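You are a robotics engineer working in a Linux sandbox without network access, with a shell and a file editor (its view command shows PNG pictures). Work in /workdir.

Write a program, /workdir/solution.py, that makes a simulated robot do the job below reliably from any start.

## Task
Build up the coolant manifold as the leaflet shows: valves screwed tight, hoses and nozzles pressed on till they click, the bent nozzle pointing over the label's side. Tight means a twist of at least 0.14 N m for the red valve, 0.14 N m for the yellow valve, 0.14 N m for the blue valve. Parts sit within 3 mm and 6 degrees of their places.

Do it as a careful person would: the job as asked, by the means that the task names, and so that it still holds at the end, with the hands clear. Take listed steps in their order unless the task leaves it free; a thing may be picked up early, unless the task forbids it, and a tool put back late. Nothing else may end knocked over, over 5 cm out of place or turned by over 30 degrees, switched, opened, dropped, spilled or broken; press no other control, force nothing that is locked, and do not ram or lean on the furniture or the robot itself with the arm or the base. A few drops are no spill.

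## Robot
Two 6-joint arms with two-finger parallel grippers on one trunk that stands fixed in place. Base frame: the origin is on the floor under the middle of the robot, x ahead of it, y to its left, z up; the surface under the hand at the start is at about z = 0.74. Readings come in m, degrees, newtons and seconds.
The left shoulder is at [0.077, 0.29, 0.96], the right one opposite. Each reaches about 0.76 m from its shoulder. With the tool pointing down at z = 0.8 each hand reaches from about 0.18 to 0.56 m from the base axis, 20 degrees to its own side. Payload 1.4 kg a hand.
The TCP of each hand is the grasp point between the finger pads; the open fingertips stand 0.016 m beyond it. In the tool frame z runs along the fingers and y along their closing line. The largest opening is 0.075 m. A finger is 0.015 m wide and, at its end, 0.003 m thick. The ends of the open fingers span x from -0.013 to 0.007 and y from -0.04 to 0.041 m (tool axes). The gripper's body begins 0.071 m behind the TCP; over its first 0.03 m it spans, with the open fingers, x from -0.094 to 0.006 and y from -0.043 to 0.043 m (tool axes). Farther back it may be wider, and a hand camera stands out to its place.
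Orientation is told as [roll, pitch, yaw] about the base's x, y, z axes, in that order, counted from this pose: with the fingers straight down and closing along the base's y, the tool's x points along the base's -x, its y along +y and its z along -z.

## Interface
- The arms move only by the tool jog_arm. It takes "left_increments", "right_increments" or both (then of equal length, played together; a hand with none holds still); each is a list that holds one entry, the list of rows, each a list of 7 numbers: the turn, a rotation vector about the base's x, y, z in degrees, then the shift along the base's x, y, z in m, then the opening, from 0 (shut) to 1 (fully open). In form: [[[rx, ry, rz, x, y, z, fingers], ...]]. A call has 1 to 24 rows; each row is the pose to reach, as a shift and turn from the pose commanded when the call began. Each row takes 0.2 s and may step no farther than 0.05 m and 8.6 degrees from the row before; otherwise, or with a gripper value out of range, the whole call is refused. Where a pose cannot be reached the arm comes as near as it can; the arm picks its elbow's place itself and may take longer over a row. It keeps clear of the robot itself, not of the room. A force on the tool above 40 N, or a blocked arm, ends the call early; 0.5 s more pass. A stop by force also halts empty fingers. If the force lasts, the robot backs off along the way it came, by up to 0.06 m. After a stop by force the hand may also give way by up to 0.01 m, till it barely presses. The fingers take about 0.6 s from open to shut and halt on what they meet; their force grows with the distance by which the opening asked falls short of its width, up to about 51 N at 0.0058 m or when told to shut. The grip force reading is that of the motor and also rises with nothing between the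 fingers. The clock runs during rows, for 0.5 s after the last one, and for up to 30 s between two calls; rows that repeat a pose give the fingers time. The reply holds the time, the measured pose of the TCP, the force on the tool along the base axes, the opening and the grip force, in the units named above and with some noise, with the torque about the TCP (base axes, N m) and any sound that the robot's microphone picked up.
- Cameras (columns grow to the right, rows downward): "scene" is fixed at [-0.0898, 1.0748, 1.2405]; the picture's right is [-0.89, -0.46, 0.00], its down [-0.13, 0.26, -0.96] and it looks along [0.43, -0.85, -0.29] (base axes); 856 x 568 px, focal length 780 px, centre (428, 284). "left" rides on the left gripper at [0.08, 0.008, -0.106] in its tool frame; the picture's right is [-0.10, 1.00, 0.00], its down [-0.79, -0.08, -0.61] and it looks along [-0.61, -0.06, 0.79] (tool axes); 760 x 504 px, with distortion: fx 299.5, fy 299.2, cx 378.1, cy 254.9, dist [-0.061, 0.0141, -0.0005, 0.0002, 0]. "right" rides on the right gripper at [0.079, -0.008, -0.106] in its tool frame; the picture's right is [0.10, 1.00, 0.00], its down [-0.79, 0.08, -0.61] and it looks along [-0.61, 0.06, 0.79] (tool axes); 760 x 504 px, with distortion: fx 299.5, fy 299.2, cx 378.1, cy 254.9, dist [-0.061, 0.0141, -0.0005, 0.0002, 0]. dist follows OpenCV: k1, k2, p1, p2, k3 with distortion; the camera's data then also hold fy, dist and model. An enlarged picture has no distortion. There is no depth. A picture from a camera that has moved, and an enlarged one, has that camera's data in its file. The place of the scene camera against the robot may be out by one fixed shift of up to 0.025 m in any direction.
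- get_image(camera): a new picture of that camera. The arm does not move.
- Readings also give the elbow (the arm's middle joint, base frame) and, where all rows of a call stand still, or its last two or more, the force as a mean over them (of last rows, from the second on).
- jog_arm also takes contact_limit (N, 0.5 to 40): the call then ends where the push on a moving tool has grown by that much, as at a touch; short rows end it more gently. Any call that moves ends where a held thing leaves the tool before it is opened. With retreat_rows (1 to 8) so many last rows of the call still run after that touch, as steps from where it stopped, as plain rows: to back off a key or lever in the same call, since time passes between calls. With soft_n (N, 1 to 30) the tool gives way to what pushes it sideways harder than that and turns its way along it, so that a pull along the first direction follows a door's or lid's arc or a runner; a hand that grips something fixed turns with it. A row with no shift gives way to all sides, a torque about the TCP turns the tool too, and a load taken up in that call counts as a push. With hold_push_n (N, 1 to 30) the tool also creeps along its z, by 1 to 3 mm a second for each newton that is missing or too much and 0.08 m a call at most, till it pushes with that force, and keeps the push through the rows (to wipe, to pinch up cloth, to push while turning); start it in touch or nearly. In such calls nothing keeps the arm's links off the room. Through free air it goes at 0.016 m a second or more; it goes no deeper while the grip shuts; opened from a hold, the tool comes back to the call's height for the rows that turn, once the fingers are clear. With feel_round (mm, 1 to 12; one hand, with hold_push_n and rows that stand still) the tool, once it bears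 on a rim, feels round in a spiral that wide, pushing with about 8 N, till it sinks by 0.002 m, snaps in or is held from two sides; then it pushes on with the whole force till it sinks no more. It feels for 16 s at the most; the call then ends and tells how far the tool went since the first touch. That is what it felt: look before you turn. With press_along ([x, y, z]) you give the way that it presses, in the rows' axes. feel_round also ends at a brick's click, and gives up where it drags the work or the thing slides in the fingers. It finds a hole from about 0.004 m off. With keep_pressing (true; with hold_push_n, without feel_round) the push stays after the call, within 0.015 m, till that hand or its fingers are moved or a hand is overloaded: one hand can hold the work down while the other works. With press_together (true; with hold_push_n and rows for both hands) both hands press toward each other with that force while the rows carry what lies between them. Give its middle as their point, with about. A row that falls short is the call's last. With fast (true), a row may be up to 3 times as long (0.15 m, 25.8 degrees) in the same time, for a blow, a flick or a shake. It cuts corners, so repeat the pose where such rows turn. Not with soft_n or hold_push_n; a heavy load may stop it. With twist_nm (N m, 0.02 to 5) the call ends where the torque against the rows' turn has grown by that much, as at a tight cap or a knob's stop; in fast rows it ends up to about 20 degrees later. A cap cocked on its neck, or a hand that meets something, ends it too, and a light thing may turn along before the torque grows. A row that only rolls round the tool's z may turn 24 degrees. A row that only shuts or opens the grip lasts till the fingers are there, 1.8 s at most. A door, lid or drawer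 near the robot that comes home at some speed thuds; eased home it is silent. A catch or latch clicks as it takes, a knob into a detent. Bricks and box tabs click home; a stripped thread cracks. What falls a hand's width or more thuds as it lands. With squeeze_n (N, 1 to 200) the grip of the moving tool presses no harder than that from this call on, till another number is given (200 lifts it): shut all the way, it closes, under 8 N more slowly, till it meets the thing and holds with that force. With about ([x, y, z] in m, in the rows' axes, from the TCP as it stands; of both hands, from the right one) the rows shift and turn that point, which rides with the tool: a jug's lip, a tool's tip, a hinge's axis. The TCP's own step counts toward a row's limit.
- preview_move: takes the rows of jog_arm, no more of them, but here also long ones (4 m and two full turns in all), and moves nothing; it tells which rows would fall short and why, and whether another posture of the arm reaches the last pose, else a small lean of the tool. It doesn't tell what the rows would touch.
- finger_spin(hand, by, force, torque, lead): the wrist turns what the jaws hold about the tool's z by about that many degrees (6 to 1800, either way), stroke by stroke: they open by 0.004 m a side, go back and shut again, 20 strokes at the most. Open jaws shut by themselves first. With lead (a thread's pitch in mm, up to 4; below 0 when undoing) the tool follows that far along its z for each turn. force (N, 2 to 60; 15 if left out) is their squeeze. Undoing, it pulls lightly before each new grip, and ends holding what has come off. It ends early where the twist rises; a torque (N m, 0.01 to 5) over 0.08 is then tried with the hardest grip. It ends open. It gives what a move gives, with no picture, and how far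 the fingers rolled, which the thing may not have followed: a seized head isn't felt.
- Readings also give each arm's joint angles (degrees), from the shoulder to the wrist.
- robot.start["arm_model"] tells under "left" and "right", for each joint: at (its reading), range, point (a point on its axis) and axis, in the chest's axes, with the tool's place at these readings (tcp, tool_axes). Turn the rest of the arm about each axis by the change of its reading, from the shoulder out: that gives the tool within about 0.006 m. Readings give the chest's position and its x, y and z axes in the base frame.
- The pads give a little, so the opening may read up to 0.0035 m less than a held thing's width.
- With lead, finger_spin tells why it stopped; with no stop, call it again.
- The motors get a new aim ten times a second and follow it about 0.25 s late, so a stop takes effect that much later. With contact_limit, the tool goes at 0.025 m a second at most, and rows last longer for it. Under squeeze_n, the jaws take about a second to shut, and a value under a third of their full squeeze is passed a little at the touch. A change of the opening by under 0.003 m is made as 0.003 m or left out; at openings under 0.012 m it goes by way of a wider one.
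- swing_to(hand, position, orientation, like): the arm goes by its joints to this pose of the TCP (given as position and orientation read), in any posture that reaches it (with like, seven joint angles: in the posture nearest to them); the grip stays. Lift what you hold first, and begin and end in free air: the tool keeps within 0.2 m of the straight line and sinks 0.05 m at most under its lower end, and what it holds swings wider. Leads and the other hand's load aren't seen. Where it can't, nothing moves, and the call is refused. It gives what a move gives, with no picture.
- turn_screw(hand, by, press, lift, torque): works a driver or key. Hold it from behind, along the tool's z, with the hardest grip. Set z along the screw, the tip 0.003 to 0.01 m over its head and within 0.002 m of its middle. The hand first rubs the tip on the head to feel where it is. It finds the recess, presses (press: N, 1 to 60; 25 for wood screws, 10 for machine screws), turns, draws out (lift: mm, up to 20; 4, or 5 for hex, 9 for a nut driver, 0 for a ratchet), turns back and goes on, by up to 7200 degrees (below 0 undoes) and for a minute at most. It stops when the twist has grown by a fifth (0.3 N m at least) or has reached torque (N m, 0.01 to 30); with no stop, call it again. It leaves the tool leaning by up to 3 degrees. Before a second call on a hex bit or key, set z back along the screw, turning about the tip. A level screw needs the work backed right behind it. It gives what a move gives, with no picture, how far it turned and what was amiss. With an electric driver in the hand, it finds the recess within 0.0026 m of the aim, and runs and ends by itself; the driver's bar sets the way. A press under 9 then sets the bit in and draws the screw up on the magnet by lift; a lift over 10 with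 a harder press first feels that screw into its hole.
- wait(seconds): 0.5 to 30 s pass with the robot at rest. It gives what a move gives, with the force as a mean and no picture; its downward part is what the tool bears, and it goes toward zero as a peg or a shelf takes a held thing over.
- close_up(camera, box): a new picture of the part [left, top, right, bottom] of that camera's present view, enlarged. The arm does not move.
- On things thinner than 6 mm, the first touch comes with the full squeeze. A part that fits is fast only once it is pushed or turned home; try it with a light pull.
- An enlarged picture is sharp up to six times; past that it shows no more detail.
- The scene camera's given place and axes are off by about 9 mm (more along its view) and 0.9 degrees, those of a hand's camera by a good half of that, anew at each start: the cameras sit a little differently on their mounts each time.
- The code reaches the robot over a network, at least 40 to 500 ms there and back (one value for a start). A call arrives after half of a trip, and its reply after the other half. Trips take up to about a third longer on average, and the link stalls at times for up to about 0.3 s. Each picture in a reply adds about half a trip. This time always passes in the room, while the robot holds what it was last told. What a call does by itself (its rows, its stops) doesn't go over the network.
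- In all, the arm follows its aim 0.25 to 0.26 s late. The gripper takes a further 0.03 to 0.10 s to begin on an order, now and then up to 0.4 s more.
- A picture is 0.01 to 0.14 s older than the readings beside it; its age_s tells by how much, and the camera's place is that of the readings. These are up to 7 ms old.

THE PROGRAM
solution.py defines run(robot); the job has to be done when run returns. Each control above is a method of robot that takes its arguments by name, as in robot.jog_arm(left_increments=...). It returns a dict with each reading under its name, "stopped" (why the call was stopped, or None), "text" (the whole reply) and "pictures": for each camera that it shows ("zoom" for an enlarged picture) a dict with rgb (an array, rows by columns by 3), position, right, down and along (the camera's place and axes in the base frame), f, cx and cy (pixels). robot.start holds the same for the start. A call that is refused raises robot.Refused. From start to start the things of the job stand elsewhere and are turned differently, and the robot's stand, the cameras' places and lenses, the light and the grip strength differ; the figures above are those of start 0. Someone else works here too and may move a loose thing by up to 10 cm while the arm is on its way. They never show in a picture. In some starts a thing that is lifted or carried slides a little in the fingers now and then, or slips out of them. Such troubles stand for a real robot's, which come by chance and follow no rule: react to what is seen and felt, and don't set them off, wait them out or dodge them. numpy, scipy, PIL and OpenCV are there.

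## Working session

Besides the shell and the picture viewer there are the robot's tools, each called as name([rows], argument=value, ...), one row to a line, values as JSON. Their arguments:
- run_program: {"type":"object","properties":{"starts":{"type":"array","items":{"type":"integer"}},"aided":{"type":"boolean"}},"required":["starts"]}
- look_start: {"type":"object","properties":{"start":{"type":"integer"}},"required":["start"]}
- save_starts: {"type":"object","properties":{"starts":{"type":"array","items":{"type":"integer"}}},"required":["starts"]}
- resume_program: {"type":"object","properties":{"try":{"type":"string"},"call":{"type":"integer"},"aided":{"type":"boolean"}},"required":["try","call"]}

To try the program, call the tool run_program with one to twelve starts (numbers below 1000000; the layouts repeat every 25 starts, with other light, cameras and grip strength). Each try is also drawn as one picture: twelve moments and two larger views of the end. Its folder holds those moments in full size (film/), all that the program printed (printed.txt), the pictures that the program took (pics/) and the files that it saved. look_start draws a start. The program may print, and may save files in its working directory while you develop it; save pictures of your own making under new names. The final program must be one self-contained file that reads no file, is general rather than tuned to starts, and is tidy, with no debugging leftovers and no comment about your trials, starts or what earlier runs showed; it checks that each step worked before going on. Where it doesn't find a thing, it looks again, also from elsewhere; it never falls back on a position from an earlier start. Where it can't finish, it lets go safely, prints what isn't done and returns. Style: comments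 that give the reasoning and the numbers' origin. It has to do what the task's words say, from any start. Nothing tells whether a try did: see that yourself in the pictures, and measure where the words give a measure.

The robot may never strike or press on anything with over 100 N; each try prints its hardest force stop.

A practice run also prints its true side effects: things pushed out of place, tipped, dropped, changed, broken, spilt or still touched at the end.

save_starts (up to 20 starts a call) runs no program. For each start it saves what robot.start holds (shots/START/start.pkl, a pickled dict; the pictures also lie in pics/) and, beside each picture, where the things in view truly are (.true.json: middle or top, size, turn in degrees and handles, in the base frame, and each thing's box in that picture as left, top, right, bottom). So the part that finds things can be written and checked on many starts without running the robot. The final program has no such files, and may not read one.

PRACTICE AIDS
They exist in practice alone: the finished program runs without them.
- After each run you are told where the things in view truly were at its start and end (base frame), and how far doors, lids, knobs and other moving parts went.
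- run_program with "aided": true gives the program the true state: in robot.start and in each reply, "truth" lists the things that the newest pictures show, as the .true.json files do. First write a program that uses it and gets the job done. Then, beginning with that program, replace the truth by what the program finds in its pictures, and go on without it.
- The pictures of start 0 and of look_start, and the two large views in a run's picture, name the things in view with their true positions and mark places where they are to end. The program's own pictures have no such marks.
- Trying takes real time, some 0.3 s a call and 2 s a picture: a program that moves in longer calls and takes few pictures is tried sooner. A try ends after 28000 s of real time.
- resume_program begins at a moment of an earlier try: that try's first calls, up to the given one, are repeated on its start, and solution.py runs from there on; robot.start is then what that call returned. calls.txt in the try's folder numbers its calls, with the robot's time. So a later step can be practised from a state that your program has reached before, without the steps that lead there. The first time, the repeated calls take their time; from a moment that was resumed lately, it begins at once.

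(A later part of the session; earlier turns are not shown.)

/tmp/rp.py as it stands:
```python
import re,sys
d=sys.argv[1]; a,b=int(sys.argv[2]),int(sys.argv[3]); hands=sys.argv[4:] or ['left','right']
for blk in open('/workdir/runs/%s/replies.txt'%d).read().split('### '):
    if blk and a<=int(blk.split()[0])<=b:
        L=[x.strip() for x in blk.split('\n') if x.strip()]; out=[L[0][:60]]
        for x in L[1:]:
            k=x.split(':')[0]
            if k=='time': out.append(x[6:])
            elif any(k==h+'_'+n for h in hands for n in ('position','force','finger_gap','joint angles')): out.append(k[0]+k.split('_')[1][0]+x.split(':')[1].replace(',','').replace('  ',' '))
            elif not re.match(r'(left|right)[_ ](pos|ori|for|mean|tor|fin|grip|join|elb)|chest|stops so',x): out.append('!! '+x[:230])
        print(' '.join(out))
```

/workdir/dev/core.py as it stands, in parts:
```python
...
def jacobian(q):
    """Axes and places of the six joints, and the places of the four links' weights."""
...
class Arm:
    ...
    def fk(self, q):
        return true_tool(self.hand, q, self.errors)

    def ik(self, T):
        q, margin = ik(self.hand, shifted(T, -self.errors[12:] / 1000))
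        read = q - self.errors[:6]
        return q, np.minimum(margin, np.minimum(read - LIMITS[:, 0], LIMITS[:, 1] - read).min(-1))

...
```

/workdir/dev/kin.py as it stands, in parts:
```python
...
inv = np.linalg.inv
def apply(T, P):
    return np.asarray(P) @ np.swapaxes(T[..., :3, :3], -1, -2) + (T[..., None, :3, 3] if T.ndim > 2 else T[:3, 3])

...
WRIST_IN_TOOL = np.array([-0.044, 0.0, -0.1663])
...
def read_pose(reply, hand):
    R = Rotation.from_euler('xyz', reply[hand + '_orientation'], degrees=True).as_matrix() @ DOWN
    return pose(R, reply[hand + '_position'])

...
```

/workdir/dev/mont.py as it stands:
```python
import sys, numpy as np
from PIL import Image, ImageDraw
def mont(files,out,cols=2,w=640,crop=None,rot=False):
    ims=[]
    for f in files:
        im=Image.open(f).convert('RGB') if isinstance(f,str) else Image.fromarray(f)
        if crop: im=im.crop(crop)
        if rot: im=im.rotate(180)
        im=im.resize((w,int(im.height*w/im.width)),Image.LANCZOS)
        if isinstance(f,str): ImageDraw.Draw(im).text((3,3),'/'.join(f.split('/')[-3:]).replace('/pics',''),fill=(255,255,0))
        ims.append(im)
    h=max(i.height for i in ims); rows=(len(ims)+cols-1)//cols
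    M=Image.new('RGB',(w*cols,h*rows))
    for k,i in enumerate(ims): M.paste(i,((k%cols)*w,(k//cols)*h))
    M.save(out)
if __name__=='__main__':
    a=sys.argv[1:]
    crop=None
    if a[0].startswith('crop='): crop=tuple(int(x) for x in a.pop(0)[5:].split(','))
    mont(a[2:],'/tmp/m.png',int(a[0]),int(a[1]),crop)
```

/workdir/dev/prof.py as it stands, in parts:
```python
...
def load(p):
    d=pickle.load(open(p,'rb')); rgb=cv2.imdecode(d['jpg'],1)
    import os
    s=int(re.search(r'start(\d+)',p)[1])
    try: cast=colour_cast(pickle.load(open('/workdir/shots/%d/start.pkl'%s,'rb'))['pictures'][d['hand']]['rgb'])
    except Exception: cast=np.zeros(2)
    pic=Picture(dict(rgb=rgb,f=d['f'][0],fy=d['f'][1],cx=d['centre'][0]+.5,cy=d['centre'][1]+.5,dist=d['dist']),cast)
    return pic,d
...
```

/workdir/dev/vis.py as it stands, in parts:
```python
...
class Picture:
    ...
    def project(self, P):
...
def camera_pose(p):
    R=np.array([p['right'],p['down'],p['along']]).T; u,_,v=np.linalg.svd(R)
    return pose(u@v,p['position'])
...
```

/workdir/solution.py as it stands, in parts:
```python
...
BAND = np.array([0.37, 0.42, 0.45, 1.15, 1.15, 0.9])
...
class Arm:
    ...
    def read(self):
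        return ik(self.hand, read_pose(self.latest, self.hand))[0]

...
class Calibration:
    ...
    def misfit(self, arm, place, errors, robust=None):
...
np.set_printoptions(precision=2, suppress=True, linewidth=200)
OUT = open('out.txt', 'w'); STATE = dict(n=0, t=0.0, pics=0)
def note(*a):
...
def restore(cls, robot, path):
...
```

```bash
cd /workdir/runs; rm -f /tmp/m.png; python3 ../dev/mont.py 2 700 043_start5/v390_sight.jpg 043_start5/v373_sight.jpg; cat > /tmp/ck.py <<'E'
import sys,glob,types; src=open('/workdir/runs/%s/solution.py'%sys.argv[1]).read().replace("OUT = open('out.txt', 'w')","OUT=sys.stdout")
exec(src)
fs=sorted(glob.glob('/workdir/runs/%s/ck_*.pkl'%sys.argv[1]),key=lambda f:int(f.split('_')[-1][:-4]))
for f in fs[::int(sys.argv[2])]:
    J,_=restore(Job,None,f)
    print(f[-8:],*['%s band %s bias %s'%(a.hand,(a.band/BAND).round(1),a.bias.round(1)) for a in J.arms])
for a in J.arms: print(a.errors)
E
python3 /tmp/ck.py 043_start0 7;  python3 /tmp/ck.py 043_start11 12
```

```text
_047.pkl left band [0.4 0.9 0.7 0.9 1.  0.9] bias [-0.  -0.   0.1 -0.2 -0.  -0. ] right band [0.8 1.1 1.3 1.1 1.  0.9] bias [ 0.  -0.1  0.  -0.1  0.1  0.1]
_332.pkl left band [0.7 1.1 1.4 1.4 0.7 1.7] bias [-0.1 -0.2  0.   0.5 -0.8  0.4] right band [0.8 1.1 1.3 1.1 1.  0.9] bias [ 0.  -0.1  0.  -0.1  0.1  0.1]
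_573.pkl left band [0.7 1.1 1.4 1.4 0.7 1.7] bias [-0.1 -0.2  0.   0.5 -0.8  0.4] right band [0.8 1.1 1.3 1.1 1.  0.9] bias [ 0.  -0.1  0.  -0.1  0.1  0.1]
_891.pkl left band [0.7 1.1 1.4 1.4 0.7 1.7] bias [-0.1 -0.2  0.   0.5 -0.8  0.4] right band [0.8 1.1 1.3 1.1 1.  0.9] bias [ 0.  -0.1  0.  -0.1  0.1  0.1]
_992.pkl left band [0.7 1.1 1.4 1.4 0.7 1.7] bias [-0.1 -0.2  0.   0.5 -0.8  0.4] right band [0.8 1.1 1.3 1.1 1.  0.9] bias [ 0.  -0.1  0.  -0.1  0.1  0.1]
1186.pkl left band [0.7 1.1 1.2 1.4 0.8 1.6] bias [-0.1 -0.2 -0.1  0.5 -0.7  0.4] right band [0.6 1.3 1.4 1.  1.1 1. ] bias [-0.  -0.1  0.5 -0.1 -0.   0.1]
1339.pkl left band [0.7 1.  0.9 1.5 0.8 1.6] bias [-0.2 -0.2  0.1  0.4 -0.6  0.5] right band [0.8 1.2 0.9 1.1 1.2 1.1] bias [-0.1 -0.1 -0.2 -0.   0.1 -0.1]
1433.pkl left band [0.6 1.8 1.1 1.  1.1 1.1] bias [-0.  -0.   0.1  0.2 -0.1  0.1] right band [0.7 1.1 0.8 1.  1.2 1. ] bias [-0.1 -0.1 -0.1  0.   0.2 -0. ]
1513.pkl left band [0.7 1.5 1.  1.1 1.  1. ] bias [-0.  -0.1  0.   0.  -0.1 -0.1] right band [0.7 1.1 0.8 1.  1.2 1. ] bias [-0.1 -0.1 -0.1  0.   0.2 -0. ]
[ -0.57   0.31   0.45   1.55  -0.22   2.56  -0.12   0.24   0.56  -3.84  -0.21  11.82 -13.91   2.26   2.48]
[  0.04  -0.69  -0.34  11.26  -2.28  -1.21   0.33  -0.22  -0.24   7.33  -1.81   1.11  13.91  -2.26 -19.66]
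_047.pkl left band [0.4 1.1 1.3 1.1 1.  1. ] bias [ 0.  -0.1 -0.1 -0.1 -0.  -0.1] right band [0.5 0.9 1.1 1.2 0.8 0.8] bias [-0.  -0.2  0.3 -0.2  0.   0. ]
_373.pkl left band [0.6 1.2 0.9 1.1 1.1 1.1] bias [ 0.1 -0.1 -0.1 -0.2  0.1 -0. ] right band [0.5 1.1 1.3 1.4 0.7 1.1] bias [ 0.  -0.   0.1 -0.3  0.1  0. ]
_712.pkl left band [0.6 1.2 0.9 1.1 1.1 1.1] bias [ 0.1 -0.1 -0.1 -0.2  0.1 -0. ] right band [0.9 1.1 0.9 1.4 0.9 1. ] bias [ 0.   0.4 -0.2  0.1  0.   0.1]
[-0.46  0.42  0.43 -0.39 -1.31 -0.49  0.05  0.11 -0.11  3.69 -2.17 -7.4   3.47 -1.01  4.64]
[ 0.64  0.8   0.52 -2.63  1.19  0.69  0.13 -0.62 -0.7   6.58  0.84  6.56 -3.47  1.01  8.35]
```

View /tmp/m.png

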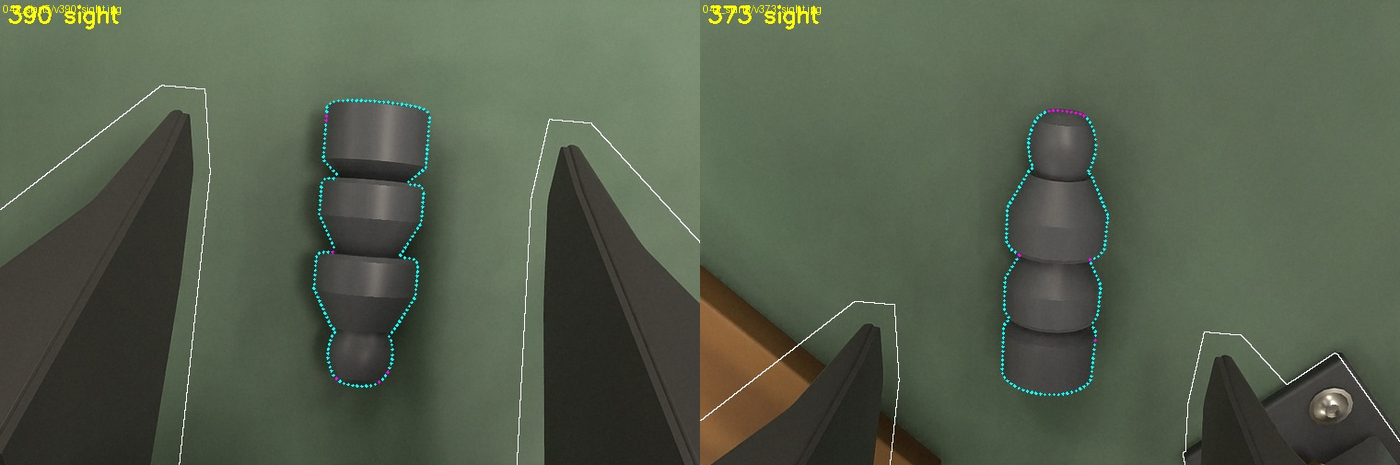

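```bash
cd /workdir/dev; cat > /tmp/w.py <<'E'
import sys; sys.path.insert(0,'/workdir/dev')
from job import *
ims=[]
for s in (0,5,11):
    S=pickle.load(open('/workdir/shots/%d/start.pkl'%s,'rb')); d=S['pictures']['scene']; pic=Picture(d,np.zeros(2)); C=camera_pose(d)
    im=(255*(d['rgb']/255)**.7).astype('u1'); K=3
    q=ik('left',read_pose(S,'left'))[0]; T,el,wr=fk('left',q); hand=apply(T,WRIST_IN_TOOL)
    c=pic.project(apply(inv(C),hand)); x0,y0=(c-[90,130]).astype(int); y0=max(y0,0)
    big=cv2.resize(im[y0:y0+290,x0:x0+180],None,fx=K,fy=K,interpolation=cv2.INTER_CUBIC)
    axes=jacobian(q)[0]
    for P in [el,wr,hand,T[:3,3]]+[hand-axes[4]*k*0.02 for k in range(1,6)]:
        u=(pic.project(apply(inv(C),P))-[x0,y0])*K; cv2.circle(big,tuple(u.astype(int)),3,(255,0,0),-1)
    ims.append(big[...,::-1]); print(q.round(),apply(inv(C),hand))
cv2.imwrite('/tmp/m.png',np.hstack(ims))
E
python3 /tmp/w.py; python3 /tmp/rp.py 043_start0 1071 1072 left
```

```text
[-29.  12.  83.  84.   0. -28.] [ 0.03762616 -0.24412771  1.0026382 ]
[-47.  22.  81.  77.  -1. -46.] [ 0.0876415  -0.22178051  0.95194692]
[-43.  14.  90.  74.  -1. -42.] [ 0.06206215 -0.20521336  0.57924537]
1071 jog_arm {} 1967.7 lp [0.4638 0.1464 0.9397] lf [-2.3 1.2 -0.7] lf 0.0519 lj [20.8 42.6 0.0 54.5 76.6 90.5 1.7]
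1072 swing_to {'hand': 'left', 'position': [0.45896015253696 1968.8 lp [0.4601 0.1469 0.9403] lf [-2.7 0.8 -0.8] lf 0.0519 lj [21.1 42.6 0.0 54.4 77.5 90.6 0.8]
```

View /tmp/m.png

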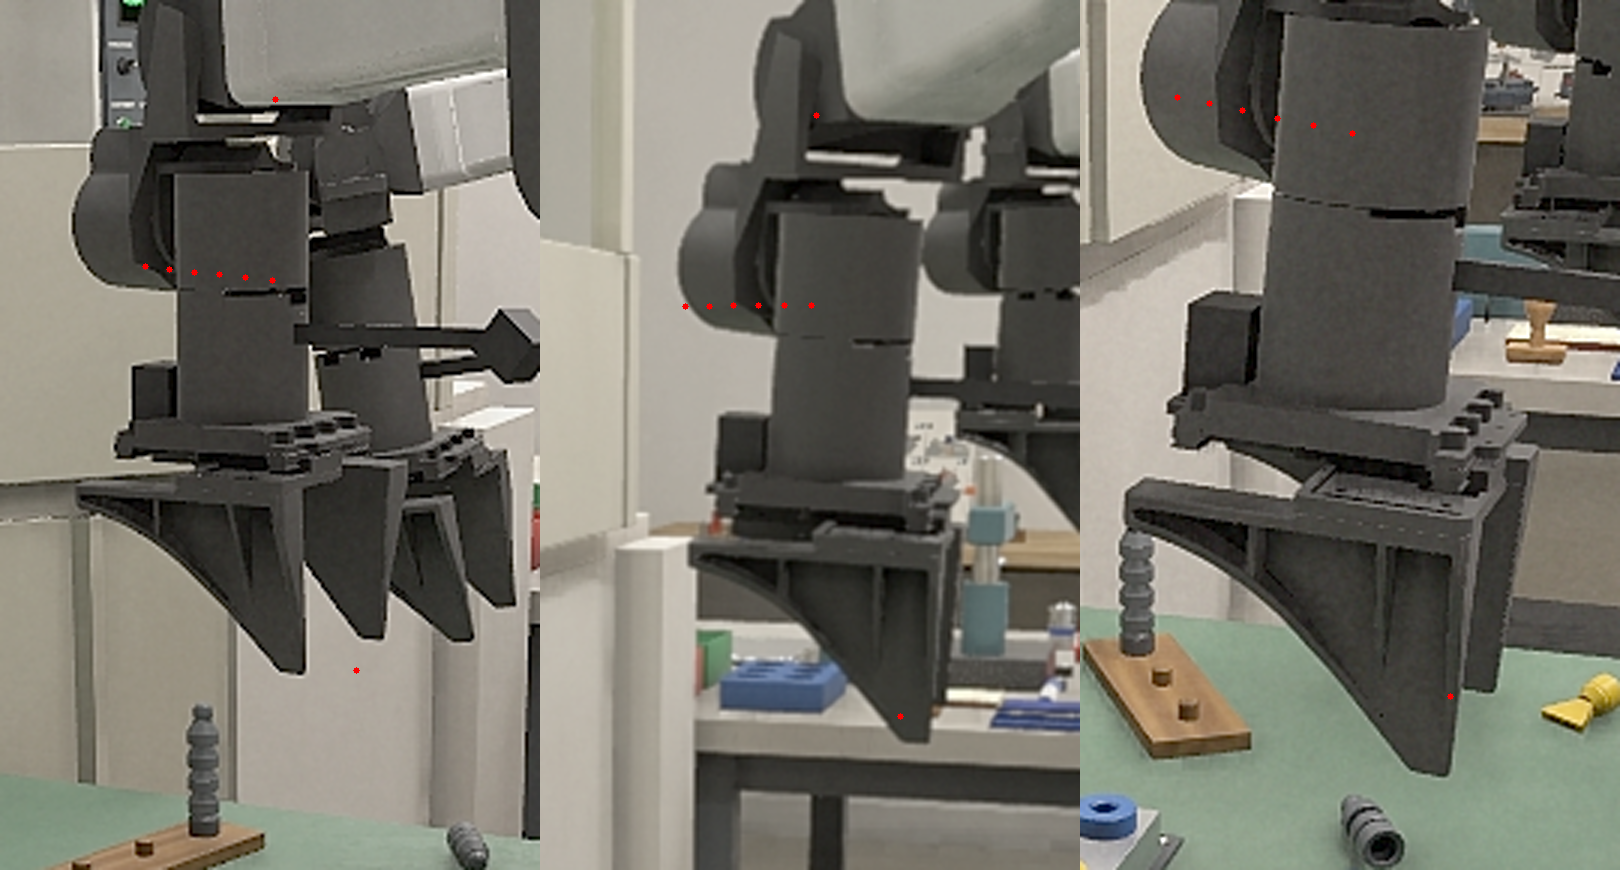

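```bash
cd /workdir/dev; cat > /tmp/ck2.py <<'E'
import sys,glob,types; src=open('/workdir/runs/043_start0/solution.py').read().replace("OUT = open('out.txt', 'w')","OUT=sys.stdout")
exec(src)
for s in (0,3,5,11):
    f=sorted(glob.glob('/workdir/runs/043_start%d/ck_*.pkl'%s),key=lambda f:int(f.split('_')[-1][:-4]))[0]
    J,_=restore(Job,None,f); C=J.calibration
    print(s,C.place)
    for a in J.arms:
        r=C.misfit(a,C.place,a.errors); n=len(C.sightings[a])
        print(' ',a.hand,a.errors.round(1),'tips',None if a.tips is None else r[15:19].round(1),'n',n,np.linalg.norm(r[-6*n:].reshape(-1,6),axis=1).round(1))
E
python3 /tmp/ck2.py; grep -n "clearance(" *.py | grep -v "^x\|^e[0-9]" | cut -c1-150
```

```text
0 [452.35  72.39  -0.47]
  left [ -0.6   0.3   0.4   1.5  -0.2   2.6  -0.1   0.2   0.6  -3.8  -0.2  11.8 -13.9   2.3   2.5] tips None n 9 [2.6 2.4 1.3 0.9 1.3 0.8 0.7 1.1 0.9]
  right [  0.   -0.7  -0.3  11.3  -2.3  -1.2   0.3  -0.2  -0.2   7.3  -1.8   1.1  13.9  -2.3 -19.7] tips [-1.2 -0.1  1.4  0.4] n 7 [2.1 4.5 2.4 2.1 3.  1.9 1.4]
3 [473.58  70.    -0.02]
  left [ 0.4  0.5  0.2  2.   1.  -0.1 -0.2  0.5  0.  -2.4 -0.5  0.5  6.8  0.7  1.2] tips [-1.6 -0.4  0.1  0.4] n 9 [1.4 1.9 1.3 0.4 0.8 1.7 1.5 1.  1.8]
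  right [-0.1 -0.2  0.1 -1.2 -1.5 -1.8  0.1 -0.3 -0.2 -0.2 -0.6 11.8 -6.8 -0.7 -2. ] tips [-0.1  0.4  0.6 -0. ] n 8 [6.1 1.2 1.2 2.5 0.6 1.3 1.2 0.9]
5 [483.64 -85.08  -0.19]
  left [-0.   0.5  0.  -3.1  1.7 -1.9 -0.4  0.2 -0.1 -5.8  3.7  1.3 -3.1  0.1  3.3] tips [-0.8  0.1  0.1  0.3] n 7 [1.  0.7 1.7 1.4 2.2 0.8 1.6]
  right [-0.1  0.6  0.9 -2.2  0.2 -4.6 -0.2 -0.8 -0.   7.2  5.9  6.2  3.1 -0.1  8.1] tips [-0.2  0.2  1.2  0.4] n 9 [2.4 2.3 1.1 0.4 2.7 1.3 2.6 1.2 1.3]
11 [ 479.36 -128.12    0.11]
  left [-0.5  0.4  0.4 -0.4 -1.3 -0.5  0.   0.1 -0.1  3.7 -2.2 -7.4  3.5 -1.   4.6] tips [-0.5 -0.2  0.4 -0.2] n 7 [2.7 2.6 0.9 0.8 1.  1.  2.1]
  right [ 0.6  0.8  0.5 -2.6  1.2  0.7  0.1 -0.6 -0.7  6.6  0.8  6.6 -3.5  1.   8.3] tips [-0.3  0.5  0.6  0.2] n 8 [1.6 2.1 1.2 3.  1.3 1.2 1.1 1.6]
dry.py:36:        room=w.clearance(tools,hand_balls(gap),near,floor=False).min()
plan.py:143:                room = np.minimum(*(world.clearance(P, balls, [self.kind, *without], floor=False) for P in (at, shifted(at, 0.02 * way))))
plan.py:162:    room = world.clearance(tool[ok], padded(hand_balls(0.036)), column_of(kind))
plan.py:235:    clear = world.clearance(tool, padded(hand_balls(min(0.075, arm.gap + 0.02))), [kind], floor=False) > 0.008
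plan.py:249:    ok[ok] = world.clearance(tool[ok], padded(hand_balls(gap)), column_of(kind)) > 0.004
plan.py:275:            way = np.minimum(*(world.clearance(shifted(tool, far * way_out(tool)), padded(hand_balls(gap)), column_of(kind))
world.py:143:    def clearance(self, T, balls, without=(), floor=True):
world.py:159:            room = self.clearance(T, balls, without)
```

```bash
cd /workdir/dev; ls ../runs/043_start0/pics | head -24 | tr '\n' ' '; cat > /tmp/t.py <<'E'
import cv2,glob,numpy as np
fs=sorted(glob.glob('/workdir/runs/043_start0/pics/*_left.png'))[:7]; print(fs)
V=[cv2.imread(f).astype('f') for f in fs[1:7]]
g=np.sort([v.sum(2) for v in V],0)[-2]
cv2.imwrite('/tmp/m.png',np.hstack([np.clip(g/2,0,255),np.clip(np.max([v.sum(2) for v in V],0)/2,0,255)]))
E
python3 /tmp/t.py
```

```text
000_left.json 000_left.png 000_right.json 000_right.png 000_scene.json 000_scene.png 005_left.json 005_left.png 007_left.json 007_left.png 010_left.json 010_left.png 012_left.json 012_left.png 015_left.json 015_left.png 017_left.json 017_left.png 020_zoom.json 020_zoom.png 022_zoom.json 022_zoom.png 025_zoom.json 025_zoom.png ['/workdir/runs/043_start0/pics/000_left.png', '/workdir/runs/043_start0/pics/005_left.png', '/workdir/runs/043_start0/pics/007_left.png', '/workdir/runs/043_start0/pics/010_left.png', '/workdir/runs/043_start0/pics/012_left.png', '/workdir/runs/043_start0/pics/015_left.png', '/workdir/runs/043_start0/pics/017_left.png'][ WARN:0@0.202] global loadsave.cpp:1063 imwrite_ Unsupported depth image for selected encoder is fallbacked to CV_8U.
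```

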